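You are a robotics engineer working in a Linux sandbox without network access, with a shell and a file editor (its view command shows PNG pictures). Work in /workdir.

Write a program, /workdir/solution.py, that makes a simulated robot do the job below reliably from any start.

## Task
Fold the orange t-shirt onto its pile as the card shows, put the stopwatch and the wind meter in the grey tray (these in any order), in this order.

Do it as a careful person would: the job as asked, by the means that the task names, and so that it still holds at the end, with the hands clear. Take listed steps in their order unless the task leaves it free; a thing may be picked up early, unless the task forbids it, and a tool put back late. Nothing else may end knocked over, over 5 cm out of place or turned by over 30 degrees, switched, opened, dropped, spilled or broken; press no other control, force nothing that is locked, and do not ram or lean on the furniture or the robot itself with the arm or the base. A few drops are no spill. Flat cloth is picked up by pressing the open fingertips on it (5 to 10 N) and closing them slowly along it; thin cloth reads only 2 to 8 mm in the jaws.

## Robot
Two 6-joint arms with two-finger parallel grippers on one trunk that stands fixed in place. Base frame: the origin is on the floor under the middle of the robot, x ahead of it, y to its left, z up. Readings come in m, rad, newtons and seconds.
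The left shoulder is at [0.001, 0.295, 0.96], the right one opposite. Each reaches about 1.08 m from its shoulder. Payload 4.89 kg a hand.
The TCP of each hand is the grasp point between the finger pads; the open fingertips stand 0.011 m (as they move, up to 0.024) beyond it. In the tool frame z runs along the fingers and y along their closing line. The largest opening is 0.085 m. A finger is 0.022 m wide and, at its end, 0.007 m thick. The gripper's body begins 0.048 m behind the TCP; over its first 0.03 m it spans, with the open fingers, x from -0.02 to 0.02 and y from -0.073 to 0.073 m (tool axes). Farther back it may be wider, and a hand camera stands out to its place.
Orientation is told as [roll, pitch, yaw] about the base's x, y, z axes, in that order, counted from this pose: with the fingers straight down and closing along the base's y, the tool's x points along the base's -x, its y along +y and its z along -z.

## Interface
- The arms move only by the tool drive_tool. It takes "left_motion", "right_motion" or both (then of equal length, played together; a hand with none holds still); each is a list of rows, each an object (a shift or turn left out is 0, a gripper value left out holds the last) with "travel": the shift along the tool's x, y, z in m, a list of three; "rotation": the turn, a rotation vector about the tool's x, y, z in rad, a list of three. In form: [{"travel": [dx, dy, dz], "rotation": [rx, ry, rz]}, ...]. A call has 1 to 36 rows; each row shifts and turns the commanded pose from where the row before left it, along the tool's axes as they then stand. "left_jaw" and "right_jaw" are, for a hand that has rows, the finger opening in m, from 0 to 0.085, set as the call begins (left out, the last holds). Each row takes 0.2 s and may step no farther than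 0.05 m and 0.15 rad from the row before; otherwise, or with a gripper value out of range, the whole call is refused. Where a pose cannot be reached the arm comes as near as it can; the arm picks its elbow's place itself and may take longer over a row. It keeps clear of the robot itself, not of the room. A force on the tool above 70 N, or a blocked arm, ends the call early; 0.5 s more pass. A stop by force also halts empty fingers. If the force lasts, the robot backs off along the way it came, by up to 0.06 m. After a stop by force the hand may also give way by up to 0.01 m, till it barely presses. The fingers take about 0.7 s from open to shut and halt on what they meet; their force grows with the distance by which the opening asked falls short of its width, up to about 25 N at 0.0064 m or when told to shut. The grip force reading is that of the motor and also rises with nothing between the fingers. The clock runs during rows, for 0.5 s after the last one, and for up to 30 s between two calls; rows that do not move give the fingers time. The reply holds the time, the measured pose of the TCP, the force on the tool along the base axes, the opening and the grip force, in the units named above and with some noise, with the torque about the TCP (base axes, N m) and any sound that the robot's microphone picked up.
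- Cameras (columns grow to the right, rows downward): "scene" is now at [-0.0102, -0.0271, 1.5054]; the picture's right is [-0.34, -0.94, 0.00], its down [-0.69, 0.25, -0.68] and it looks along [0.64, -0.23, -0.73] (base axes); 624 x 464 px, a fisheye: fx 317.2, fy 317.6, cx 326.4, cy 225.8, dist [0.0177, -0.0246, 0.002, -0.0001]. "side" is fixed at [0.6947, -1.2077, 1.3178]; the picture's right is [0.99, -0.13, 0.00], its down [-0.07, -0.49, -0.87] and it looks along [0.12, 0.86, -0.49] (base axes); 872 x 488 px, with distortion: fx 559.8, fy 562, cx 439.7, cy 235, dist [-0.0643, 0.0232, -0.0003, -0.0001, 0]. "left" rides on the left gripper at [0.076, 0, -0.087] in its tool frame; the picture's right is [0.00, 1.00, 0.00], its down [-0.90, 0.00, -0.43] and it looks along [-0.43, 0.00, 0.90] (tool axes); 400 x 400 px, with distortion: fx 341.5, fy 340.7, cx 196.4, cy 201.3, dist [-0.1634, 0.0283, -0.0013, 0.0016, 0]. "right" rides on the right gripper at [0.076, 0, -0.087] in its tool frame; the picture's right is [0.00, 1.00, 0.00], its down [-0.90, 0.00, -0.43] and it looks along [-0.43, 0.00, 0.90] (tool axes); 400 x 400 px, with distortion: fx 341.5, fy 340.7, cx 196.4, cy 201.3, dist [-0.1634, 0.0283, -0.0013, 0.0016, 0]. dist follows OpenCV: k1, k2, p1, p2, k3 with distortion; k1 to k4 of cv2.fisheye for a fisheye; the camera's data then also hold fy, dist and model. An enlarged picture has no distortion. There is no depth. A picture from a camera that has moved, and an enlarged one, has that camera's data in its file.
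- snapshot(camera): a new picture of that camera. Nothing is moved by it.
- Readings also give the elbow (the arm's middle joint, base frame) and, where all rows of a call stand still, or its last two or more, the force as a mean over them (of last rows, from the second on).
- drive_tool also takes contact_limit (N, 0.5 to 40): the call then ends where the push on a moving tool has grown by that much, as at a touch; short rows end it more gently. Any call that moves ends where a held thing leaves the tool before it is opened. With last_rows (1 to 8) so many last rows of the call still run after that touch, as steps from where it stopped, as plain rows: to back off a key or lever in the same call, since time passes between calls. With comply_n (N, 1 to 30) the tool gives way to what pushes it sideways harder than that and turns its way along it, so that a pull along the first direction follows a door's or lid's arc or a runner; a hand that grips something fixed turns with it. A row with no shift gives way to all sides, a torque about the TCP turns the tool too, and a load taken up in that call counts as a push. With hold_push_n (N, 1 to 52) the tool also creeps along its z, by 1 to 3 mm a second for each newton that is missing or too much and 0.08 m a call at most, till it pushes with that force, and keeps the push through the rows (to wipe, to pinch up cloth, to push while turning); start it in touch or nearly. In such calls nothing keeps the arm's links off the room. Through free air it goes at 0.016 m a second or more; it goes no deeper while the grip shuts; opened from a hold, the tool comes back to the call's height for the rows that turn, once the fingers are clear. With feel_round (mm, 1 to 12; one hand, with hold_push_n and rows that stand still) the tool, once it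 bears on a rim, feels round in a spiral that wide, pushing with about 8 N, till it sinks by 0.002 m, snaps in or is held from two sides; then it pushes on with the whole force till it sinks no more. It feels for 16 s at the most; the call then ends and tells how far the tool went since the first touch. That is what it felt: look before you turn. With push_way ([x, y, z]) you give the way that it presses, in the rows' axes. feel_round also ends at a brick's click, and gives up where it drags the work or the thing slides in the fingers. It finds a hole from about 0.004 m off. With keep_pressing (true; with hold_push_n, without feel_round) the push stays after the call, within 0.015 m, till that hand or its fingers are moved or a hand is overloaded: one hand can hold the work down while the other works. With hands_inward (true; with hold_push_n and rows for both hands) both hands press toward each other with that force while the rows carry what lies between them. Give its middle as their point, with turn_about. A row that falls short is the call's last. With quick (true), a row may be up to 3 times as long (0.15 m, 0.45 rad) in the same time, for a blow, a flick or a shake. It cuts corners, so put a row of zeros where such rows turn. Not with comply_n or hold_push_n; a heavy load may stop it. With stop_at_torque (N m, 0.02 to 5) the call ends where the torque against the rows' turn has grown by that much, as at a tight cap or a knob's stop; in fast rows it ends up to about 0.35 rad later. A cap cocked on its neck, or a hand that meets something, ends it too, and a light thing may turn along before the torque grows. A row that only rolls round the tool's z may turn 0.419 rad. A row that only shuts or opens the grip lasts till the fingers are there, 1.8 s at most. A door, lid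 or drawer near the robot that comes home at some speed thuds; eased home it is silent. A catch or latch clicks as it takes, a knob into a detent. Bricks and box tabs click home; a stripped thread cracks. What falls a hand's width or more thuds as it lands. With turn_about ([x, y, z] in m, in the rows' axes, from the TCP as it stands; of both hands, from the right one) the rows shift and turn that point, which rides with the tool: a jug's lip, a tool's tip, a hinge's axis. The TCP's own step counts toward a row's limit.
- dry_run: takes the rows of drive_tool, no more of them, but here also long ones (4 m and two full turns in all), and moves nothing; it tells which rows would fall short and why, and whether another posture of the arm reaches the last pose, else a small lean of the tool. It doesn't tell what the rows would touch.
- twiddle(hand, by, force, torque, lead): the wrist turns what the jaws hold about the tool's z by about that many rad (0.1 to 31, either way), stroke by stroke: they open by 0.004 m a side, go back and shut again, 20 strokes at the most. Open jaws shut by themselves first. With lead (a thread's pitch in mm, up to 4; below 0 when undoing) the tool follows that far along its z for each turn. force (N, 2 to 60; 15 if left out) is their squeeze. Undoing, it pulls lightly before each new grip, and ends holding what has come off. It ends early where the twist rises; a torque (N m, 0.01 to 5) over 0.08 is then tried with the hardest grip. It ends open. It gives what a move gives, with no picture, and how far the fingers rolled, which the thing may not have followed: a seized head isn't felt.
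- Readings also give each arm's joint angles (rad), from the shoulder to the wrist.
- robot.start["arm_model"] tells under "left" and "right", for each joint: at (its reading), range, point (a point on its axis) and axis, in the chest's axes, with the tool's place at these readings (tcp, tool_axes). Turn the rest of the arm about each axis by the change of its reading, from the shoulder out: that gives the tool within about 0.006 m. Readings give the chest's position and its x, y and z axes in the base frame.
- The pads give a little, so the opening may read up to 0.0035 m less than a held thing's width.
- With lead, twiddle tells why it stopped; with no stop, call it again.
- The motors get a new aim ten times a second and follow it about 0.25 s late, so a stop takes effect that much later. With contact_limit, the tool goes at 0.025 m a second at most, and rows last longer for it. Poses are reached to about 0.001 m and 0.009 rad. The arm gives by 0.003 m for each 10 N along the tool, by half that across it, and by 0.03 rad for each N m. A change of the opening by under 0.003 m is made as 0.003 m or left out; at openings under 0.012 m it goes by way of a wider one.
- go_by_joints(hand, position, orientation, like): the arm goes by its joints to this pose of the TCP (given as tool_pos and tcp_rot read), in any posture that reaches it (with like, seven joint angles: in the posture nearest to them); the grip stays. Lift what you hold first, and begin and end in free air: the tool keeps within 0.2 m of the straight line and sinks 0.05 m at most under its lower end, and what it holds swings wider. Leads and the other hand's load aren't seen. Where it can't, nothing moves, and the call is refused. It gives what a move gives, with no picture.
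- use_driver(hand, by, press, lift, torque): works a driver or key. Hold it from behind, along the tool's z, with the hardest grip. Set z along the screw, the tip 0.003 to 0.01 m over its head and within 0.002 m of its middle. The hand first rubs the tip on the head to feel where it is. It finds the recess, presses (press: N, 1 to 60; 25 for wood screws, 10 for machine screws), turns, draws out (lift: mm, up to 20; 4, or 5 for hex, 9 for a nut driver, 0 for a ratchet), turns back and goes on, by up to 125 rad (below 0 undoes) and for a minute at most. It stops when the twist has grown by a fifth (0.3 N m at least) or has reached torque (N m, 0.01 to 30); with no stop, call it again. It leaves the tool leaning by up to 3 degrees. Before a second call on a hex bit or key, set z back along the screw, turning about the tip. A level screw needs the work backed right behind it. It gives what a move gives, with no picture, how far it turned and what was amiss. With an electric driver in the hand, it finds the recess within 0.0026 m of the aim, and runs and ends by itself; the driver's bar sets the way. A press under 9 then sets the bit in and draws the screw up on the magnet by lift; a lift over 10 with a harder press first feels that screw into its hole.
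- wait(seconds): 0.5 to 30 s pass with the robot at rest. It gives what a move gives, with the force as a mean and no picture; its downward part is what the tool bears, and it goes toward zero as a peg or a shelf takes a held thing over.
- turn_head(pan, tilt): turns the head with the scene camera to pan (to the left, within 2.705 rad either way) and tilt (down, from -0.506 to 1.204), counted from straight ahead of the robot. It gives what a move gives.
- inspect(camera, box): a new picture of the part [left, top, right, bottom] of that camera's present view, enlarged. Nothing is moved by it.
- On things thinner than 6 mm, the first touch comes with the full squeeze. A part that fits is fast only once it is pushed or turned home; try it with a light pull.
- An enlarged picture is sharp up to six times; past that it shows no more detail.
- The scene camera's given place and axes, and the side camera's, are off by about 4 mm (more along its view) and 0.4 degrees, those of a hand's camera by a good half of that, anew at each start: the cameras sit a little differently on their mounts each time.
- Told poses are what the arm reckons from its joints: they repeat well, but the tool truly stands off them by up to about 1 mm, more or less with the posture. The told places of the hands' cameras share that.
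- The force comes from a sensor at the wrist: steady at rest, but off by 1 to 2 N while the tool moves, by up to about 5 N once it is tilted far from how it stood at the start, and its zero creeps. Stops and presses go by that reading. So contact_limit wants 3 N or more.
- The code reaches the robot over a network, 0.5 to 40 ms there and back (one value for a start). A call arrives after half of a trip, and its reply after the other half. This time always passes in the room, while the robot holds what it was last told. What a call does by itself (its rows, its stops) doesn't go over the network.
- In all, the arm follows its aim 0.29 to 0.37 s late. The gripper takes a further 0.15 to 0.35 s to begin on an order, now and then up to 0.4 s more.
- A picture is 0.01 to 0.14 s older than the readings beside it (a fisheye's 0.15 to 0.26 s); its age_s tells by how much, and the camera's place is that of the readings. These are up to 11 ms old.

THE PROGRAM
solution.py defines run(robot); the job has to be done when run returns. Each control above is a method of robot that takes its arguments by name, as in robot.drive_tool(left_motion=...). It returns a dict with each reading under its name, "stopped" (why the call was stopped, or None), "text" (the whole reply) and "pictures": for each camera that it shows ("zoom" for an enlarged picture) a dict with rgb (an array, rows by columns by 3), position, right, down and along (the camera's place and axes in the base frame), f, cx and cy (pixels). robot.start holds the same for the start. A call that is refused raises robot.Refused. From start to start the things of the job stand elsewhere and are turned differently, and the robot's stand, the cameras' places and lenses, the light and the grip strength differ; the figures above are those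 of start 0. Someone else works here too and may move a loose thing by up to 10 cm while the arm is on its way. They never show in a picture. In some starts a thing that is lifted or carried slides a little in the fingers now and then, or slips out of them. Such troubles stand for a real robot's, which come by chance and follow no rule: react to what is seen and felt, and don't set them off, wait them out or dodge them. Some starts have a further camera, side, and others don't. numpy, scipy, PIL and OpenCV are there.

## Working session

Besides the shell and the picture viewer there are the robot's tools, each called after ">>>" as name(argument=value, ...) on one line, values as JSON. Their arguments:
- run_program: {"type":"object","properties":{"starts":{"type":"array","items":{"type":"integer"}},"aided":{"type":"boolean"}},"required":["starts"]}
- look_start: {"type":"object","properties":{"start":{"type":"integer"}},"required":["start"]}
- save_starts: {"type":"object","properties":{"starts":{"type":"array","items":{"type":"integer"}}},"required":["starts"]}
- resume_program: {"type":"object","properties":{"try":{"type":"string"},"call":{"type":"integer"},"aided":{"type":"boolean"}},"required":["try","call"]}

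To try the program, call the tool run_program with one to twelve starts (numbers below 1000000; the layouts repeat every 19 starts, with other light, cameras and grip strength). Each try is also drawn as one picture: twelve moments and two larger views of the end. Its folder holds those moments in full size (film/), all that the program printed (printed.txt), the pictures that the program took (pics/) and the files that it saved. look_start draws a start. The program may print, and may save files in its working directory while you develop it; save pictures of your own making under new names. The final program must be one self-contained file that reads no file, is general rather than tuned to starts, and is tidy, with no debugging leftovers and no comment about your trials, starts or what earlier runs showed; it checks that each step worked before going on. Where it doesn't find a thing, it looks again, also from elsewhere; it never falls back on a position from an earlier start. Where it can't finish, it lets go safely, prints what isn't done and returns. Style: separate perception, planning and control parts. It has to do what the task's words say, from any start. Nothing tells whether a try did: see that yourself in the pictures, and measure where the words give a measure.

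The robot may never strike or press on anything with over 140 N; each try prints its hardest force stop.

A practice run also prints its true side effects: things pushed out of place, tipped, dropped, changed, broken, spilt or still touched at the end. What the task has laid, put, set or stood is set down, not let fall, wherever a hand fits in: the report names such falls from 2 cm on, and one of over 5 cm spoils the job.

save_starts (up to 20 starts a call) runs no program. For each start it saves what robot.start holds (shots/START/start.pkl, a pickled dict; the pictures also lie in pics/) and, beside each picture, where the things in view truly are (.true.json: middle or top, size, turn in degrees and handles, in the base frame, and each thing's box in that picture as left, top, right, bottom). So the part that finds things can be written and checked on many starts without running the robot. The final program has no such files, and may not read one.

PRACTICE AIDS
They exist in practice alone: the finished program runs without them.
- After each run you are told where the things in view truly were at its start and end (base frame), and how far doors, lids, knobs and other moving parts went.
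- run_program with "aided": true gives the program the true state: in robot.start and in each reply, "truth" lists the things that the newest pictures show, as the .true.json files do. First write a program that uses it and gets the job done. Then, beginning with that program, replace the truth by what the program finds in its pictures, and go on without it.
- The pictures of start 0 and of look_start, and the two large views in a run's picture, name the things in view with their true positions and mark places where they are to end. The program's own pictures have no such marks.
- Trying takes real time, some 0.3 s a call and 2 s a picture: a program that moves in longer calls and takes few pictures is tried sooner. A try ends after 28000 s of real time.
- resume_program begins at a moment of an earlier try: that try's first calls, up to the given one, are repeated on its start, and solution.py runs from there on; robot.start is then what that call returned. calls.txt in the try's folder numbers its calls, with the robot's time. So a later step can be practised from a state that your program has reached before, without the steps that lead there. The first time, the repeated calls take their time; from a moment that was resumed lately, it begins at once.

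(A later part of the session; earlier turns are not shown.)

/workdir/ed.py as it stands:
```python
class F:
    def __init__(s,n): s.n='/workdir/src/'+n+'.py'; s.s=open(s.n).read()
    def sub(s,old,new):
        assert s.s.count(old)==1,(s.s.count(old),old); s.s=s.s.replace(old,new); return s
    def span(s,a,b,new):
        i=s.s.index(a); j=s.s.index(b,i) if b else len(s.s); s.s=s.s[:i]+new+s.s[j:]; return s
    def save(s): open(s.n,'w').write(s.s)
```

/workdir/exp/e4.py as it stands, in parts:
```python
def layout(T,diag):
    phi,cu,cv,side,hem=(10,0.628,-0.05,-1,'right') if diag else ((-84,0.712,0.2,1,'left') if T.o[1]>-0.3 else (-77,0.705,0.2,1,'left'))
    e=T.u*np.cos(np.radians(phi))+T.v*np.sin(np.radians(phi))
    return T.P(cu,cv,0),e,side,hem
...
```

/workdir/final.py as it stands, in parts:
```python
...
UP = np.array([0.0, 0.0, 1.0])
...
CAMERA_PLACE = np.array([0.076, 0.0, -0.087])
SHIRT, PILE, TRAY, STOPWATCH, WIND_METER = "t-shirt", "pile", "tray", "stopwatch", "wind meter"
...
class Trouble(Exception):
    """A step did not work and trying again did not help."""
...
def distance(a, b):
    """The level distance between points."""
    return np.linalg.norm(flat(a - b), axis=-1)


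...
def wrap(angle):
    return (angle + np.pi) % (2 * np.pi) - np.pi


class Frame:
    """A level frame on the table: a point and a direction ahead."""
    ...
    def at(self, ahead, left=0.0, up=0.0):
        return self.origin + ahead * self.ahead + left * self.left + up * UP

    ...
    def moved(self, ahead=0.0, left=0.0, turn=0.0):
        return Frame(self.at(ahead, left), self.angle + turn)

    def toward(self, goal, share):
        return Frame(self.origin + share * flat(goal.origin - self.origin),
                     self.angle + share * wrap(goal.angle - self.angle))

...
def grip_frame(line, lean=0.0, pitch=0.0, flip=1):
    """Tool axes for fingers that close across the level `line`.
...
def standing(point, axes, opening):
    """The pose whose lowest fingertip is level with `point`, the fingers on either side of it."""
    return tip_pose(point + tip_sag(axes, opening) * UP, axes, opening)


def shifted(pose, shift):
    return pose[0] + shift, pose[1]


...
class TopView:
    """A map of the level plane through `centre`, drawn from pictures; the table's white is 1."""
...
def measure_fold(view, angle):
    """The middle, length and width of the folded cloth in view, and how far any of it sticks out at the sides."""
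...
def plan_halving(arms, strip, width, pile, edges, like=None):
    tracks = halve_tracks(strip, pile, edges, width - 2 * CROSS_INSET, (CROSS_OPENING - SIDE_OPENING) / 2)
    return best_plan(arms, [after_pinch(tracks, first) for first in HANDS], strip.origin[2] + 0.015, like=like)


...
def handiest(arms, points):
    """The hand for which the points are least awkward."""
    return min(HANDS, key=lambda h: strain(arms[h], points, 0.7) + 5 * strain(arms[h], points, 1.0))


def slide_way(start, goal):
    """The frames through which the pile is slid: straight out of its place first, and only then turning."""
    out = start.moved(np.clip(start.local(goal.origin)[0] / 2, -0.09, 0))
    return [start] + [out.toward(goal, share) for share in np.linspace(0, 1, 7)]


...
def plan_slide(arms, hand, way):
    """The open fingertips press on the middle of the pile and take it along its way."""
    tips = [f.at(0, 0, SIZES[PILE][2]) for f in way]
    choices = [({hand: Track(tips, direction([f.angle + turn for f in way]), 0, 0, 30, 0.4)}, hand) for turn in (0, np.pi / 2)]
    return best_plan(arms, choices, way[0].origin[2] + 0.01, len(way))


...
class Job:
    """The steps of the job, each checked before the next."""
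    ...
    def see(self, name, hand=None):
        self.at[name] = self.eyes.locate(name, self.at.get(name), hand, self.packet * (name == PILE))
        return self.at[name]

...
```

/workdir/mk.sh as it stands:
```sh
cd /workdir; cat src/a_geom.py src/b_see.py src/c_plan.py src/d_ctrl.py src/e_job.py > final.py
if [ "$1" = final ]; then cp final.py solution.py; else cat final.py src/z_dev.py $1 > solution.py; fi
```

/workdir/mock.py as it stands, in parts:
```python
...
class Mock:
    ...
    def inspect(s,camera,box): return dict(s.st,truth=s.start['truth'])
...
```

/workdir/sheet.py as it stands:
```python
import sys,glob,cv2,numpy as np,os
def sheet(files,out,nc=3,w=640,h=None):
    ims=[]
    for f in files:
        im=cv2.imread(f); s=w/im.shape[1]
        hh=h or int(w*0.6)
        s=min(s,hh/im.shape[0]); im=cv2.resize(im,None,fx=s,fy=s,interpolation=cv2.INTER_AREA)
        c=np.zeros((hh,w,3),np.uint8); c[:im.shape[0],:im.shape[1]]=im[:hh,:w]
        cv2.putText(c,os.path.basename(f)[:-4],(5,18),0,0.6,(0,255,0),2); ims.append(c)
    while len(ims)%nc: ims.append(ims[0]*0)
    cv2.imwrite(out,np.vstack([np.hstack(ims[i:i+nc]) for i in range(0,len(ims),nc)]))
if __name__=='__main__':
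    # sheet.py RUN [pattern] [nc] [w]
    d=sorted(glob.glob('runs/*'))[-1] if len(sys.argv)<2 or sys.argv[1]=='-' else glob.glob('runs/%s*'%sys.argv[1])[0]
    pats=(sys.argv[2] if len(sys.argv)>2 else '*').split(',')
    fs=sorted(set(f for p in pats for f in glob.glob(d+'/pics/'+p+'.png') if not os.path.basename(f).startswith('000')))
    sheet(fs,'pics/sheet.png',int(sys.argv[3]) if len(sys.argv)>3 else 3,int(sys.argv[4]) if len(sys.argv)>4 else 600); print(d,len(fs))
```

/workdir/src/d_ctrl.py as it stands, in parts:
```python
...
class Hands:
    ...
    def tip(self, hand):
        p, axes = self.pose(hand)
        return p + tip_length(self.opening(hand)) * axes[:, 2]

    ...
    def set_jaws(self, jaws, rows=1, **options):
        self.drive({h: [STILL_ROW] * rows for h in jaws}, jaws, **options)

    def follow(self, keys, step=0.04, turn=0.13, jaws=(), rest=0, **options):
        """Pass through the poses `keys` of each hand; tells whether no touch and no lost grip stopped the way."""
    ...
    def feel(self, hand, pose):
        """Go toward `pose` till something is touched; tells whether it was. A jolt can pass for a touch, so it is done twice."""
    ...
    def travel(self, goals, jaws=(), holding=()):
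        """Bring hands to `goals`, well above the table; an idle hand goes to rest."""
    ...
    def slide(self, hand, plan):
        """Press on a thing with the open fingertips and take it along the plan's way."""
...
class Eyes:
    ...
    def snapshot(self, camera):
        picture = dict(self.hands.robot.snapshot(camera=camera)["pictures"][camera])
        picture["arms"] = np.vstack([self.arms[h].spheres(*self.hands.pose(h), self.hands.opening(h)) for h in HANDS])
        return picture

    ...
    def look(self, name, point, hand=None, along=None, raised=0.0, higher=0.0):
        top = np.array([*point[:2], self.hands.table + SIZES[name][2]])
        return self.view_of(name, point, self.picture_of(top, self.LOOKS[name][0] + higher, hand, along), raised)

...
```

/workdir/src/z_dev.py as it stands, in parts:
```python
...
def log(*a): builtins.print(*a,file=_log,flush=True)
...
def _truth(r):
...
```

```bash
cd /workdir; grep -E "^(T0|T |PAT|FOLD|TRUE|Trace|PRINT|  File|\w*Error|feel)" runs/025_start3/log.txt | cut -c1-330 | sed -E "s/'own_corners.*//" ; python3 -c "
exec(open('sheet.py').read())
import glob
f=sorted(glob.glob('runs/025_start3/m_*fold.png'))
sheet(sorted(glob.glob('runs/025_start3/x_*.png'))+[f[0],f[-1]],'/tmp/s.png',2,600,600)"
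```

```text
FOLD  [0.784, 0.179, 1] L 0.246 W 0.200 out 0.002 m_01
TRUE  top 0.043 [-10.   5.] [[78, 42, 7], [76, -8, 9], [42, 58, 34], [38, 8, 21], [114, 5, 2]]
T0 {'name': 'orange t-shirt', 'centre': [0.777, 0.184, 0.797], 'corners': [[0.664, 0.267, 0.797], [0.665, 0.092, 0.801], [0.898, 0.083, 0.788], [0.89, 0.281, 0.787]], 'top_z': 0.824, 
feel<do t=250.4 r=648 |l [0.824, 0.22, 0.816] F[-0.1, -1.0, 2.5] op 0.0604 g 0 [('stopped', "stopped in row 13 (left hand): the force on the tool changed by as much as was asked; the commanded pose now lies on the row's lin")]
feel<do t=251.7 r=662 |l [0.823, 0.22, 0.814] F[-0.3, -0.5, 5.1] op 0.0604 g 1 [('stopped', "stopped in row 4 (left hand): the force on the tool changed by as much as was asked; the commanded pose now lies on the row's line")]
feel<do t=252.8 r=674 |l [0.824, 0.219, 0.813] F[-0.5, -0.7, 5.7] op 0.0608 g 1 [('stopped', "stopped in row 3 (left hand): the force on the tool changed by as much as was asked; the commanded pose now lies on the row's line")]
PAT 0.04 0.04 tip 0.0142
FOLD  [0.79, 0.185, 1] L 0.246 W 0.198 out 0.002 m_02
TRUE  top 0.036 [-9.  5.] [[83, 42, 3], [75, -6, 6], [43, 59, 24], [39, 6, 14], [119, 5, 2]]
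T {'name': 'orange t-shirt', 'centre': [0.778, 0.184, 0.795], 'corners': [[0.665, 0.267, 0.799], [0.668, 0.092, 0.804], [0.9, 0.084, 0.787], [0.895, 0.281, 0.787]], 'top_z': 0.817, 
feel<do t=265.1 r=710 |l [0.825, 0.14, 0.813] F[0.1, -0.9, 3.0] op 0.0604 g 0 [('stopped', "stopped in row 15 (left hand): the force on the tool changed by as much as was asked; the commanded pose now lies on the row's lin")]
feel<do t=266.3 r=722 |l [0.825, 0.14, 0.812] F[-0.7, -0.5, 4.8] op 0.0608 g 1 [('stopped', "stopped in row 3 (left hand): the force on the tool changed by as much as was asked; the commanded pose now lies on the row's line")]
PAT 0.04 -0.04 tip 0.0128
FOLD  [0.79, 0.184, 2] L 0.247 W 0.198 out 0.002 m_03
TRUE  top 0.037 [-9.  5.] [[83, 42, 3], [76, -5, 8], [43, 59, 24], [39, 7, 14], [120, 5, 2]]
T {'name': 'orange t-shirt', 'centre': [0.778, 0.184, 0.795], 'corners': [[0.665, 0.267, 0.799], [0.668, 0.092, 0.804], [0.901, 0.084, 0.787], [0.894, 0.282, 0.786]], 'top_z': 0.818, 
feel<do t=278.4 r=751 |l [0.764, 0.179, 0.81] F[0.3, -0.1, 3.5] op 0.0604 g 1 [('stopped', "stopped in row 14 (left hand): the force on the tool changed by as much as was asked; the commanded pose now lies on the row's lin")]
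feel<do t=279.7 r=762 |l [0.764, 0.179, 0.81] F[-0.8, -0.3, 4.6] op 0.0604 g 0 [('stopped', "stopped in row 3 (left hand): the force on the tool changed by as much as was asked; the commanded pose now lies on the row's line")]
PAT -0.02 0.0 tip 0.0109
FOLD  [0.79, 0.185, 1] L 0.246 W 0.198 out 0.003 m_04
TRUE  top 0.037 [-9.  5.] [[82, 42, 3], [77, -5, 8], [41, 59, 25], [38, 7, 14], [117, 6, 2]]
T {'name': 'orange t-shirt', 'centre': [0.778, 0.184, 0.795], 'corners': [[0.665, 0.267, 0.799], [0.668, 0.092, 0.804], [0.901, 0.085, 0.787], [0.892, 0.282, 0.787]], 'top_z': 0.818, 
feel<do t=291.4 r=790 |l [0.705, 0.177, 0.81] F[-1.2, -0.9, 2.9] op 0.0604 g 1 [('stopped', "stopped in row 15 (left hand): the force on the tool changed by as much as was asked; the commanded pose now lies on the row's lin")]
feel<do t=292.7 r=800 |l [0.705, 0.177, 0.81] F[-0.4, -1.1, 4.1] op 0.0604 g 0 [('stopped', "stopped in row 3 (left hand): the force on the tool changed by as much as was asked; the commanded pose now lies on the row's line")]
PAT -0.08 0.0 tip 0.0105
FOLD  [0.79, 0.184, 2] L 0.247 W 0.199 out 0.002 m_05
TRUE  top 0.037 [-9.  5.] [[82, 42, 3], [76, -4, 8], [41, 59, 25], [38, 7, 14], [117, 6, 2]]
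T {'name': 'orange t-shirt', 'centre': [0.778, 0.184, 0.795], 'corners': [[0.664, 0.266, 0.798], [0.668, 0.092, 0.803], [0.901, 0.085, 0.787], [0.892, 0.282, 0.787]], 'top_z': 0.818, 
feel<do t=304.7 r=829 |l [0.855, 0.18, 0.81] F[-0.7, 0.7, 2.9] op 0.0604 g 0 [('stopped', "stopped in row 14 (left hand): the force on the tool changed by as much as was asked; the commanded pose now lies on the row's lin")]
feel<do t=306.0 r=846 |l [0.854, 0.18, 0.808] F[-0.4, 0.0, 4.6] op 0.0604 g 1 [('stopped', "stopped in row 3 (left hand): the force on the tool changed by as much as was asked; the commanded pose now lies on the row's line")]
PAT 0.07 0 tip 0.0092
FOLD  [0.791, 0.185, 1] L 0.246 W 0.198 out 0.003 m_06
TRUE  top 0.037 [-8.  5.] [[82, 42, 4], [78, -4, 9], [42, 59, 25], [39, 7, 15], [119, 6, 2]]
T {'name': 'orange t-shirt', 'centre': [0.779, 0.184, 0.795], 'corners': [[0.665, 0.266, 0.799], [0.669, 0.092, 0.804], [0.902, 0.085, 0.788], [0.893, 0.282, 0.787]], 'top_z': 0.818, 
runs/025_start3 9
```

View /tmp/s.png

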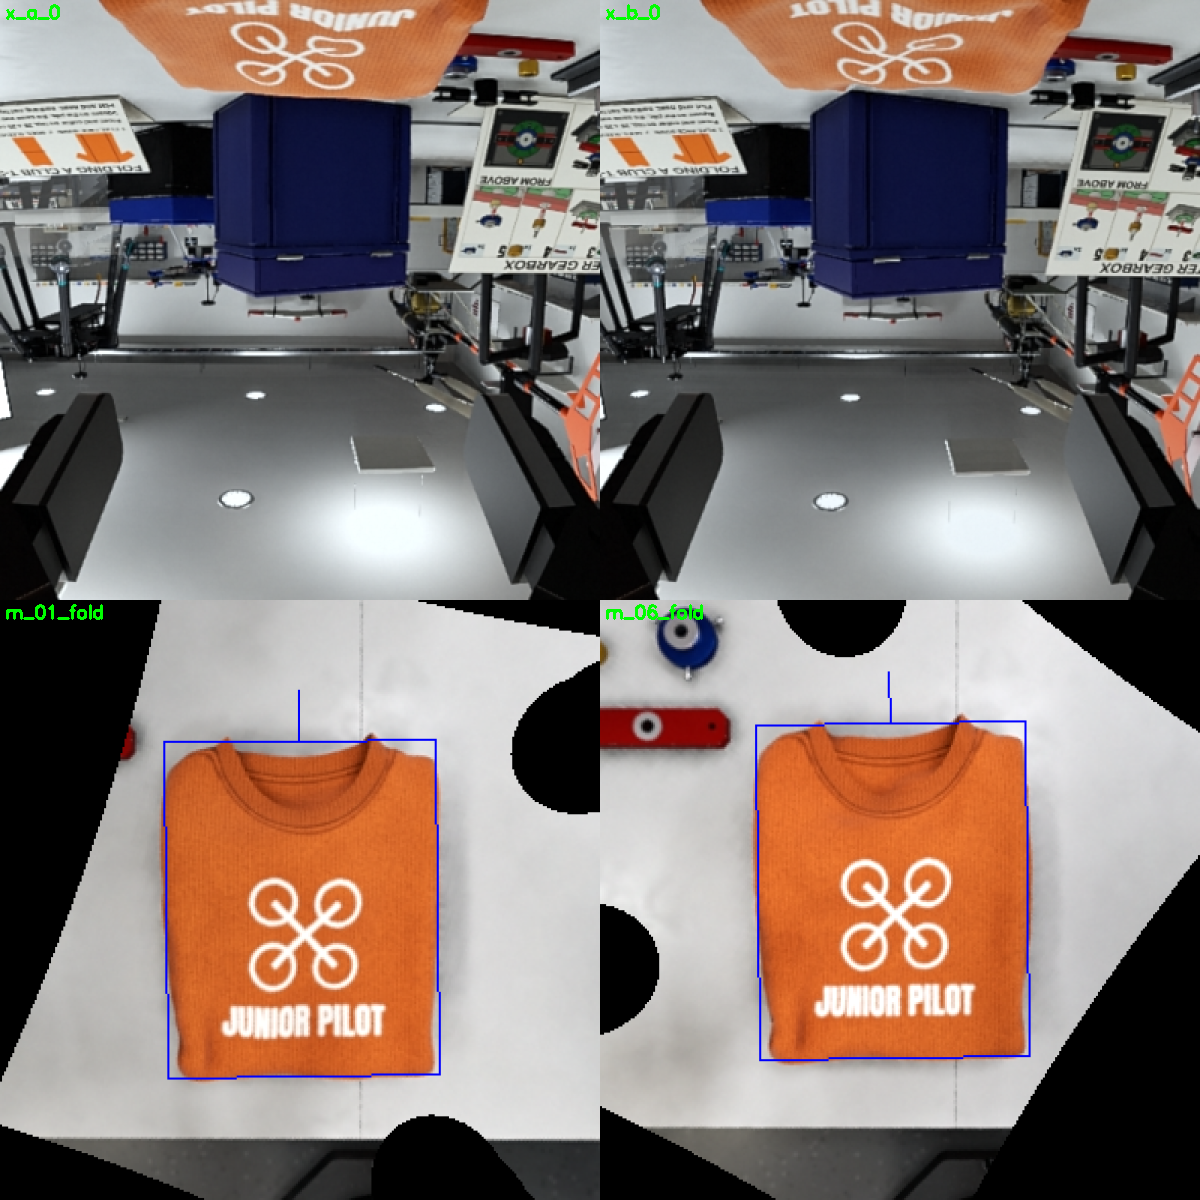

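```bash
cd /workdir; python3 - <<'EOF'
s=open('/workdir/exp/e16.py').read()
s=s[:s.index('def tz(')]+'''
def tz(tag,H):
    _truth(H.readings); t=_T.get('cloth'); log('TZ',tag,t and (round(t['top_z']-0.781,3),t['centre'],[round(c[2]-0.781,3) for c in t['corners']+t['own_corners']]))
def do(self):
    H,E=self.hands,self.eyes
    E.map=TopView([0.55,0,0.745],1.35,0.02,[])
    c=np.array([0.79,0.18,0.74]); pile=Frame(c,0)
    v=E.look(PILE,c,'left',raised=0.017); pile=measure_fold(v,0)[0]; pile.origin[2]=0.74
    def prof(tag):
        axes=grip_frame(pile.ahead,0,0.95); eye=pile.at(-0.33,0,0.10)
        H.travel({'left':(eye-axes@CAMERA_PLACE,axes)})
        p=E.snapshot('left'); cv2.imwrite('x_%s.png'%tag,p['rgb'][::-1,::-1,::-1])
    axes=grip_frame(pile.ahead); op=0.06
    for k,(a,l) in enumerate(((0.04,0.045),(0.04,-0.045),(-0.105,0.05),(-0.105,-0.05),(-0.07,0.05),(-0.07,-0.05),(-0.02,0.05),(-0.02,-0.05),(0.085,0.05),(0.085,-0.05))):
        pose=standing(pile.at(a,l,0.041+0.012),axes,op)
        if k==0: H.travel({'left':shifted(pose,0.045*UP)},{'left':op})
        else: H.follow({'left':[shifted(pose,0.045*UP)]})
        H.follow({'left':[pose]},0.015); H.set_jaws({'left':op},4,hold_push_n=12); log('PAT',a,l,'tip %.4f'%(H.tip('left')[2]-0.781))
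        H.follow({'left':[shifted(pose,0.045*UP)]},0.02,rest=2); tz((a,l),H)
    measure_fold(E.look(PILE,pile.origin,'left',raised=0.017),pile.angle)
    H.robot.inspect(camera='scene',box=[200,100,400,260])
Job.do=do
'''
open('/workdir/exp/e17.py','w').write(s)
EOF
sh mk.sh exp/e17.py
```

```text
(no output)
```

>>> resume_program(try="023_start3", call=74, aided=true)

```text
start 3: the program ran to its end; ended at 308 s after 48 calls; force stops 0; side effects: club pile was pushed out of place; picture: runs/026_start3/film.png
truly, at the start (base frame, m): orange t-shirt middle [0.869, -0.23, 0.742], its own corners (two of the hem, then the upper outer ends) [[0.609, -0.047, 0.742], [0.609, -0.412, 0.743], [0.996, -0.504, 0.743], [0.996, 0.045, 0.743]], the middle of its top edge [1.093, -0.23, 0.742], 100% lying open; stopwatch middle [0.833, -0.492, 0.749], turned -64.0 degrees; grey tray top [0.709, 0.115, 0.744], turned -72.0 degrees; wind meter middle [0.894, -0.649, 0.749], turned 110.0 degrees; open day tray middle [0.709, 0.115, 0.752], turned -72.0 degrees
truly, at the end (base frame, m): orange t-shirt middle [0.777, 0.185, 0.794], its own corners (two of the hem, then the upper outer ends) [[0.868, 0.224, 0.784], [0.864, 0.175, 0.787], [0.827, 0.24, 0.808], [0.826, 0.186, 0.796]], the middle of its top edge [0.903, 0.189, 0.783], 27% lying open; stopwatch middle [0.833, -0.492, 0.749], turned -64.0 degrees; wind meter middle [0.894, -0.649, 0.749], turned 110.0 degrees; folded orange t-shirt middle [0.787, 0.179, 0.771], turned -89.0 degrees; folded orange t-shirt middle [0.796, 0.184, 0.75], turned -91.0 degrees; bearing block middle [0.925, 0.385, 0.746], turned -90.0 degrees; swash plate middle [0.995, 0.355, 0.749], turned -90.0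 degrees; shaft collar middle [0.99, 0.435, 0.747], turned -90.0 degrees; spare receiver pack middle [0.19, -0.67, 0.74], turned 5.0 degrees
truly, parts that move: blue tool box lid turns from 0 (shut) to 100 (open) degrees: -0 at the start, -0 to -0 on the way, -0 at the end
```

```bash
cd /workdir; grep -E "^(TZ|PAT|FOLD|TRUE|Trace|PRINT|  File|\w*Error|set_jaws)" runs/026_start3/log.txt | cut -c1-200; ls runs/026_start3 runs/026_start3/film runs/026_start3/pics
```

```text
FOLD  [0.784, 0.18, -1] L 0.247 W 0.200 out 0.003 m_01
TRUE  top 0.043 [-10.   5.] [[78, 42, 7], [76, -8, 9], [42, 58, 34], [38, 8, 21], [114, 5, 2]]
set_jaws<do t=246.8 r=51 |l [0.825, 0.224, 0.812] F[-1.5, -0.8, 9.9] op 0.0612 g 2 
PAT 0.04 0.045 tip 0.0133
TZ (0.04, 0.045) (0.039, [0.778, 0.184, 0.796], [0.017, 0.022, 0.006, 0.005, 0.003, 0.006, 0.026, 0.014])
set_jaws<do t=252.3 r=98 |l [0.824, 0.135, 0.81] F[-2.0, 0.6, 9.7] op 0.0612 g 3 
PAT 0.04 -0.045 tip 0.0107
TZ (0.04, -0.045) (0.039, [0.778, 0.184, 0.795], [0.017, 0.022, 0.006, 0.005, 0.003, 0.008, 0.026, 0.014])
set_jaws<do t=258.8 r=143 |l [0.68, 0.23, 0.807] F[-2.5, -0.1, 9.6] op 0.0608 g 2 
PAT -0.105 0.05 tip 0.0081
TZ (-0.105, 0.05) (0.037, [0.778, 0.184, 0.795], [0.008, 0.022, 0.006, 0.005, 0.003, 0.008, 0.026, 0.014])
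set_jaws<do t=264.4 r=186 |l [0.678, 0.131, 0.807] F[-2.0, -1.6, 9.0] op 0.0612 g 2 
PAT -0.105 -0.05 tip 0.0079
TZ (-0.105, -0.05) (0.037, [0.778, 0.184, 0.795], [0.008, 0.015, 0.006, 0.005, 0.003, 0.008, 0.026, 0.014])
set_jaws<do t=270.2 r=241 |l [0.716, 0.23, 0.807] F[-2.0, -0.5, 10.6] op 0.0608 g 2 
PAT -0.07 0.05 tip 0.0084
TZ (-0.07, 0.05) (0.037, [0.777, 0.184, 0.795], [0.009, 0.015, 0.007, 0.005, 0.003, 0.008, 0.026, 0.014])
set_jaws<do t=276.9 r=296 |l [0.713, 0.13, 0.806] F[-1.8, -1.1, 9.6] op 0.0612 g 3 
PAT -0.07 -0.05 tip 0.0076
TZ (-0.07, -0.05) (0.038, [0.777, 0.184, 0.794], [0.01, 0.014, 0.007, 0.005, 0.003, 0.008, 0.026, 0.014])
set_jaws<do t=283.7 r=370 |l [0.765, 0.231, 0.809] F[-0.7, -0.8, 9.5] op 0.0608 g 2 
PAT -0.02 0.05 tip 0.0099
TZ (-0.02, 0.05) (0.037, [0.777, 0.185, 0.794], [0.01, 0.014, 0.008, 0.005, 0.003, 0.008, 0.028, 0.015])
set_jaws<do t=290.3 r=444 |l [0.764, 0.13, 0.808] F[-0.2, 0.3, 9.9] op 0.0608 g 2 
PAT -0.02 -0.05 tip 0.0090
TZ (-0.02, -0.05) (0.037, [0.777, 0.185, 0.794], [0.01, 0.014, 0.009, 0.005, 0.003, 0.008, 0.028, 0.015])
set_jaws<do t=297.0 r=484 |l [0.87, 0.229, 0.803] F[-1.1, 1.6, 10.9] op 0.0612 g 3 
PAT 0.085 0.05 tip 0.0042
TZ (0.085, 0.05) (0.037, [0.777, 0.185, 0.794], [0.01, 0.014, 0.008, 0.007, 0.003, 0.007, 0.027, 0.015])
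set_jaws<do t=303.2 r=551 |l [0.868, 0.13, 0.806] F[-1.9, 0.0, 8.5] op 0.0612 g 2 
PAT 0.085 -0.05 tip 0.0067
TZ (0.085, -0.05) (0.037, [0.777, 0.185, 0.794], [0.01, 0.014, 0.007, 0.007, 0.003, 0.006, 0.027, 0.015])
FOLD  [0.789, 0.185, 2] L 0.246 W 0.200 out 0.003 m_02
TRUE  top 0.037 [-10.   6.] [[82, 44, 3], [77, -5, 6], [41, 60, 27], [39, 6, 15], [116, 8, 2]]
runs/026_start3:
calls.txt
film
film.png
log.txt
m_01_fold.png
m_02_fold.png
pics
pics.pkl
printed.txt
solution.py

runs/026_start3/film:
00_235s.png
01_248s.png
02_248s.png
03_262s.png
04_262s.png
05_277s.png
06_277s.png
07_292s.png
08_292s.png
09_308s.png
10_308s.png
11_308s.png

runs/026_start3/pics:
099_left.json
099_left.png
101_left.json
101_left.png
151_left.json
151_left.png
152_zoom.json
152_zoom.png
```

```bash
cd /workdir; grep -E "^(FOLD|TRUE|FOUND pile|PUSH|LAYOUT|plan plan_h|plan plan_s)" runs/023_start8/log.txt | cut -c1-200; python3 -c "
exec(open('sheet.py').read())
import glob
f=sorted(glob.glob('runs/023_start8/m_*fold.png')+glob.glob('runs/023_start8/m_*pile.png'))
sheet(f[1:],'/tmp/s.png',4,330,330)"
```

```text
FOUND pile [0.965, 0.405, 0] err [-3.  1.] -1 top [0.967, 0.403, 1] low [0.975, 0.407, -1] m_04
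plan plan_sides_in cost 1.04 slack -0.000 {'right': 1, 'left': 1} right cpu 3.1
plan plan_halving cost 96.70 slack -0.039 {'left': -1, 'right': -1} left cpu 2.4
plan plan_sides_in cost 0.48 slack -0.000 {'right': 1, 'left': 1} right cpu 5.0
plan plan_halving cost 0.54 slack -0.000 {'left': 1, 'right': -1} left cpu 6.5
LAYOUT [0.792, -0.208, 60] -1 right [0.68, 0.195, 90] ('left', 'right') cpu 18
plan plan_sides_in cost 1.03 slack -0.000 {'right': 1, 'left': 1} right cpu 3.3
FOLD  [0.812, -0.217, 65] L 0.491 W 0.194 out 0.003 m_20
FOUND pile [0.966, 0.406, 0] err [-3.  2.] -1 top [0.967, 0.403, 1] low [0.975, 0.407, -1] m_21
plan plan_slide cost 0.00 slack 0.044 {'left': 1} left cpu 0.0
FOUND pile [0.677, 0.189, 93] err [2. 1.] -2 top [0.674, 0.19, 95] low [0.666, 0.203, 93] m_22
plan plan_halving cost 2.40 slack -0.003 {'left': 1, 'right': 1} left cpu 5.1
FOLD  [0.673, 0.186, 94] L 0.249 W 0.210 out 0.008 m_23
TRUE  top 0.035 [-18.   4.] [[71, 46, 6], [51, -39, 9], [50, 37, 26], [28, 17, 6], [107, -9, 2]]
PUSH  wall 0.0 off 0.065 to [0.764, 0.433, 48] slack -0.000
FOUND pile [0.759, 0.447, 56] err [-0.  9.] -6 top [0.752, 0.44, 62] low [0.745, 0.446, 61] m_24
TRUE  top 0.035 [3. 3.] [[93, 40, 5], [70, -43, 8], [72, 31, 25], [49, 13, 6], [126, -18, -7]]
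PUSH  wall -1.6 off 0.065 to [0.836, 0.374, 38] slack 0.055
FOUND pile [0.836, 0.372, 38] err [ 1. 11.] -5 top [0.827, 0.365, 43] low [0.826, 0.371, 41] m_25
TRUE  top 0.035 [ 3. -1.] [[93, 33, 5], [69, -50, 8], [72, 27, 25], [49, 9, 6], [127, -24, -7]]
PUSH  wall -1.6 off 0.065 to [0.909, 0.172, 2] slack 0.066
FOUND pile [0.905, 0.163, 0] err [12.  2.] -7 top [0.895, 0.171, 7] low [0.902, 0.179, 5] m_26
TRUE  top 0.035 [  2. -10.] [[92, 22, 5], [66, -60, 7], [72, 15, 25], [47, -2, 6], [126, -35, -5]]
PUSH  wall 1.6 off 0.000 to [0.904, 0.405, 0] slack 0.066
FOUND pile [0.915, 0.397, -3] err [12.  8.] -7 top [0.9, 0.4, 4] low [0.907, 0.404, 2] m_27
TRUE  top 0.035 [4. 0.] [[94, 34, 5], [68, -48, 7], [74, 27, 25], [50, 9, 6], [127, -23, -8]]
PUSH  wall 0.0 off -0.020 to [0.966, 0.404, 0] slack 0.060
FOUND pile [0.968, 0.391, -5] err [8. 4.] -6 top [0.96, 0.394, 1] low [0.963, 0.395, -1] m_28
TRUE  top 0.035 [ 6. -0.] [[97, 32, 5], [70, -49, 7], [76, 26, 25], [52, 9, 6], [128, -24, -10]]
PUSH  wall -1.6 off -0.065 to [0.967, 0.365, 0] slack 0.066
PUSH  wall 1.6 off -0.065 to [0.969, 0.403, -2] slack 0.066
FOUND pile [0.975, 0.396, -5] err [13.  8.] -7 top [0.96, 0.399, 2] low [0.964, 0.4, -1] m_29
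TRUE  top 0.035 [ 6. -0.] [[96, 32, 5], [70, -50, 7], [77, 26, 25], [52, 9, 6], [127, -25, -10]]
PUSH  wall 1.6 off -0.065 to [0.977, 0.424, 0] slack 0.066
FOUND pile [0.977, 0.418, -1] err [11. 10.] -6 top [0.962, 0.419, 5] low [0.969, 0.422, 3] m_30
TRUE  top 0.035 [6. 2.] [[96, 35, 5], [70, -47, 7], [76, 29, 24], [52, 11, 6], [127, -21, -10]]
PUSH  wall -1.6 off -0.030 to [0.977, 0.406, 0] slack 0.066
PUSH  wall 1.6 off -0.060 to [0.977, 0.424, 0] slack 0.066
PUSH  wall 0.0 off -0.065 to [0.977, 0.418, -1] slack 0.066
runs/026_start3 4
```

View /tmp/s.png

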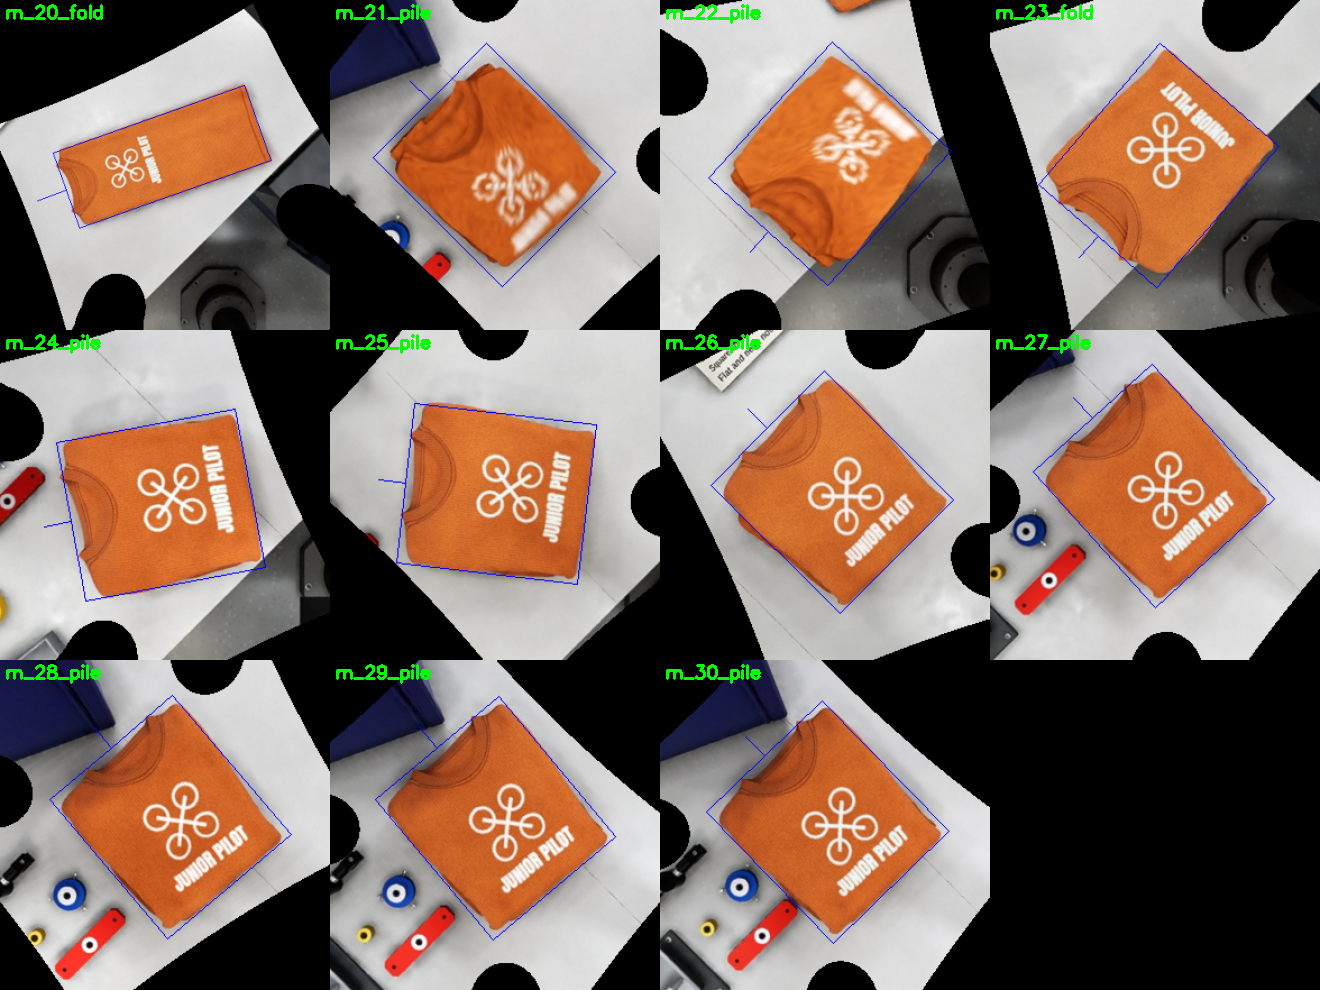

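```bash
cd /workdir; for r in 0 12 5; do grep -E "^(SLIDE|FOUND pile)" runs/024_start$r/log.txt | sed -E 's/err.*top/top/; s/m_[0-9]+//' | tr '\n' ' ' | sed 's/SLIDE/\nSLIDE/g' | tail -5; echo; done; grep -hE "^(LAYOUT|FOUND pile)" runs/023_start{0,1,2,4,17}/log.txt | cut -c1-110 | awk '/LAYOUT/{n=0} n<3{print; n++}'
```

```text
SLIDE 8 0.02 FOUND pile [0.943, 0.412, 4] top [0.944, 0.412, 5] low [0.956, 0.419, 2]  
SLIDE 25 0.02 FOUND pile [0.812, 0.407, -1] top [0.808, 0.408, 1] low [0.817, 0.412, -1]  
SLIDE 25 0.02 FOUND pile [0.955, 0.41, 4] top [0.956, 0.41, 4] low [0.967, 0.417, 1]  
SLIDE 15 0.02 FOUND pile [0.811, 0.405, 1] top [0.806, 0.406, 2] low [0.815, 0.411, -1]  
SLIDE 15 0.02 FOUND pile [0.954, 0.411, 1] top [0.954, 0.411, 1] low [0.963, 0.416, -1]  
SLIDE 8 0.02 FOUND pile [0.949, 0.412, 3] top [0.951, 0.411, 4] low [0.962, 0.418, 1]  
SLIDE 25 0.02 FOUND pile [0.808, 0.406, 0] top [0.805, 0.406, 2] low [0.814, 0.411, -1]  
SLIDE 25 0.02 FOUND pile [0.952, 0.411, 2] top [0.954, 0.41, 3] low [0.964, 0.416, 0]  
SLIDE 15 0.02 FOUND pile [0.807, 0.407, -1] top [0.804, 0.407, 2] low [0.813, 0.412, -1]  
SLIDE 15 0.02 FOUND pile [0.951, 0.412, 3] top [0.953, 0.411, 4] low [0.964, 0.418, 1]  
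SLIDE 8 0.02 FOUND pile [0.939, 0.41, 5] top [0.943, 0.414, 6] low [0.955, 0.423, 3]  
SLIDE 25 0.02 FOUND pile [0.806, 0.405, -2] top [0.806, 0.411, 2] low [0.815, 0.416, -1]  
SLIDE 25 0.02 FOUND pile [0.951, 0.411, 3] top [0.955, 0.415, 4] low [0.967, 0.422, 2]  
SLIDE 15 0.02 FOUND pile [0.804, 0.404, 0] top [0.805, 0.41, 2] low [0.814, 0.415, 0]  
SLIDE 15 0.02 FOUND pile [0.95, 0.41, 2] top [0.954, 0.414, 3] low [0.964, 0.42, 0]  
FOUND pile [0.963, 0.409, 0] err [-3.  2.] -1 top [0.966, 0.408, 1] low [0.974, 0.412, -1] m_04
LAYOUT [0.854, 0.035, 0] -1 left [0.783, 0.41, 0] ('right', 'left') cpu 10
FOUND pile [0.962, 0.406, 1] err [-3. -2.] -0 top [0.966, 0.408, 1] low [0.974, 0.412, -1] m_12
FOUND pile [0.789, 0.41, -3] err [ 5. -1.] -3 top [0.784, 0.411, 0] low [0.793, 0.413, -3] m_13
LAYOUT [0.854, 0.035, 0] -1 left [0.787, 0.405, 1] ('right', 'left') cpu 12
FOUND pile [0.968, 0.406, 1] err [-4.  1.] 0 top [0.972, 0.405, 0] low [0.98, 0.409, -2] m_12
FOUND pile [0.792, 0.405, -1] err [ 4. -0.] -1 top [0.788, 0.405, 0] low [0.797, 0.409, -2] m_13
LAYOUT [0.854, 0.035, 0] -1 left [0.773, 0.403, 1] ('right', 'left') cpu 15
FOUND pile [0.955, 0.408, 2] err [-4. -2.] 0 top [0.959, 0.41, 1] low [0.967, 0.414, -1] m_12
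FOUND pile [0.78, 0.405, 0] err [ 4. -0.] -1 top [0.775, 0.405, 1] low [0.784, 0.41, -2] m_13
LAYOUT [0.854, 0.07, 0] -1 left [0.812, 0.406, 0] ('right', 'left') cpu 12
FOUND pile [0.966, 0.405, 0] err [-3.  0.] -1 top [0.969, 0.405, 1] low [0.977, 0.408, -1] m_12
FOUND pile [0.817, 0.401, -2] err [ 3. -2.] -3 top [0.814, 0.404, 2] low [0.823, 0.409, -1] m_13
LAYOUT [0.854, 0.14, 0] 1 left [0.84, 0.414, 0] ('right', 'left') cpu 11
FOUND pile [0.964, 0.411, 1] err [-2.  0.] 0 top [0.966, 0.411, 1] low [0.974, 0.415, -1] m_12
FOUND pile [0.846, 0.413, -2] err [0. 0.] -1 top [0.845, 0.413, -1] low [0.858, 0.415, -3] m_13
```

```bash
cd /workdir; export OMP_NUM_THREADS=1 OPENBLAS_NUM_THREADS=1; cat > /tmp/p1.py <<'EOF'
from ed import F
f=F('c_plan')
f.sub('''PILE_SPIN = 0.022 ''','''PILE_OUTLINE = 0.225             # the length of a square pile as fit_box measures it
PILE_CREEP = 0.06                # the share of a pushed pile's turn by which the shirt on it turns farther
PILE_SPIN = 0.022 ''')
f.sub('''def plan_slide(arms, hand, way):
    """The open fingertips press on the middle of the pile and take it along its way."""''','''def plan_pressing(arms, hand, way):
    """The open fingertips stand level on the pile's top at each frame of the way."""''')
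f.save()
f=F('d_ctrl')
f.sub('''    def push(self, hand, plan):''','''    def pat(self, hand, plan):
        """Press the open fingertips lightly on the cloth at each key of the plan."""
        opening = 0.06
        poses = [standing(*key, opening) for key in zip(plan.tips[hand], plan.axes[hand])]
        self.travel({hand: shifted(poses[0], 0.06 * UP)}, {hand: opening})
        for pose in poses:
            self.follow({hand: [shifted(pose, height * UP) for height in (0.06, 0.035)]})
            self.feel(hand, pose)
            self.follow({hand: [shifted(pose, 0.06 * UP)]}, 0.02)

    def push(self, hand, plan):''')
f.save()
f=F('e_job')
f.span('''        pile = self.homes[PILE] = self.see(PILE, hand)''','''        raise Trouble("the pile does not come''','''        pile = self.homes[PILE] = self.see(PILE, hand)
        creep = PILE_CREEP * wrap(pile.angle - layout.pile.angle)
        for _ in range(3):
            self.at[PILE] = Frame(pile.toward(layout.pile, 1.03).origin, layout.pile.angle + creep)
            self.hands.slide(hand, plan_pressing(self.arms, hand, slide_way(pile, self.at[PILE])))
            pile = self.see(PILE, hand)
            length = measure_fold(self.eyes.look(PILE, pile.origin, hand), pile.angle)[1]
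            shear = max(length - PILE_OUTLINE, 0)        # how far the top shirt has slid on the one under it
            plan = plan_halving(self.arms, strip, width, pile.moved(-shear / 2, 0, -creep), layout.edges, layout.halving)
            if plan.slack > -0.006 and distance(pile.origin, layout.pile.origin) < 0.04:
                return plan
''')
f.sub('''onto the pile, and measure the packet."""''','''onto the pile; pat it flat over the sleeves and measure it."""''')
f.sub('''        self.packet, pile = 0.017, self.at[PILE]
''','''        self.packet, pile = 0.017, self.at[PILE]
        hand = handiest(self.arms, [pile.origin])
        self.hands.pat(hand, plan_pressing(self.arms, hand, [pile.moved(0.03, left) for left in (0.042, -0.042)]))
''')
f.sub('self.eyes.look(PILE, pile.origin, raised=self.packet), pile.angle)','self.eyes.look(PILE, pile.origin, hand, raised=self.packet), pile.angle)')
f.save()
f=F('z_dev'); f.sub("'plan_slide'","'plan_pressing'"); f.save()
EOF
PYTHONPATH=. python3 /tmp/p1.py; grep -n plan_slide src/*.py mock*.py; sh mk.sh; (SLIP=0.2 timeout 550 python3 mock4.py 8 | tail -3 & SLIP=0.2 timeout 550 python3 mock4.py 9 | tail -3; wait); grep -E "^(PRINT|Trace|END|\w*Error|pat|FOLD)" /tmp/m/8/log.txt /tmp/m/9/log.txt | cut -c1-160
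```

```text
WORLD 9 {'pile': ([0.97, 0.408, 1], [0.969, 0.408, -1]), 'tray': ([0.737, 0.349, -1], [0.737, 0.349, -1]), 'stopwatch': ([0.869, -0.373, -88], [0.716, 0.33, -67]), 'wind meter': ([0.697, -0.318, -87], [0.743, 0.378, -1])} t 345 cpu 68
WORLD 8 {'pile': ([0.969, 0.408, 1], [0.97, 0.408, 3]), 'tray': ([0.719, 0.355, -4], [0.719, 0.355, -4]), 'stopwatch': ([0.75, -0.25, -1], [0.723, 0.379, 53]), 'wind meter': ([0.705, -0.36, 146], [0.733, 0.321, 174])} t 445 cpu 69
/tmp/m/8/log.txt:FOLD  [0.777, -0.207, 60] L 0.490 W 0.196 out 0.001 m_19
/tmp/m/8/log.txt:FOLD  [0.694, 0.218, 86] L 0.243 W 0.214 out 0.001 m_22
/tmp/m/8/log.txt:pat<fold_onto_pile t=243.4 r=40 |l [0.379, 0.549, 0.834] F[0.0, 0.0, 0.0] op 0.0600 g 0 
/tmp/m/8/log.txt:pat<fold_onto_pile t=246.6 r=40 |l [0.379, 0.549, 0.859] F[0.0, 0.0, 0.0] op 0.0600 g 0 
/tmp/m/8/log.txt:pat<fold_onto_pile t=247.9 r=40 |l [0.442, 0.604, 0.834] F[0.0, 0.0, 0.0] op 0.0600 g 0 
/tmp/m/8/log.txt:pat<fold_onto_pile t=251.1 r=40 |l [0.442, 0.604, 0.859] F[0.0, 0.0, 0.0] op 0.0600 g 0 
/tmp/m/8/log.txt:FOLD  [0.694, 0.218, 86] L 0.243 W 0.214 out 0.001 m_23
/tmp/m/8/log.txt:END
/tmp/m/8/log.txt:PRINT WORLD 8 {'pile': ([0.969, 0.408, 1], [0.97, 0.408, 3]), 'tray': ([0.719, 0.355, -4], [0.719, 0.355, -4]), 'stopwatch': ([0.75, -0.25, -1]
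/tmp/m/9/log.txt:FOLD  [0.854, 0.035, 0] L 0.488 W 0.196 out 0.000 m_11
/tmp/m/9/log.txt:FOLD  [0.785, 0.405, 1] L 0.243 W 0.214 out 0.001 m_14
/tmp/m/9/log.txt:pat<fold_onto_pile t=176.6 r=41 |l [0.814, 0.218, 0.834] F[0.0, 0.0, 0.0] op 0.0600 g 0 
/tmp/m/9/log.txt:pat<fold_onto_pile t=179.8 r=41 |l [0.814, 0.218, 0.859] F[0.0, 0.0, 0.0] op 0.0600 g 0 
/tmp/m/9/log.txt:pat<fold_onto_pile t=181.1 r=41 |l [0.816, 0.134, 0.834] F[0.0, 0.0, 0.0] op 0.0600 g 0 
/tmp/m/9/log.txt:pat<fold_onto_pile t=184.3 r=41 |l [0.816, 0.134, 0.859] F[0.0, 0.0, 0.0] op 0.0600 g 0 
/tmp/m/9/log.txt:FOLD  [0.785, 0.405, 1] L 0.243 W 0.214 out 0.001 m_15
/tmp/m/9/log.txt:END
/tmp/m/9/log.txt:PRINT WORLD 9 {'pile': ([0.97, 0.408, 1], [0.969, 0.408, -1]), 'tray': ([0.737, 0.349, -1], [0.737, 0.349, -1]), 'stopwatch': ([0.869, -0.373, 
```

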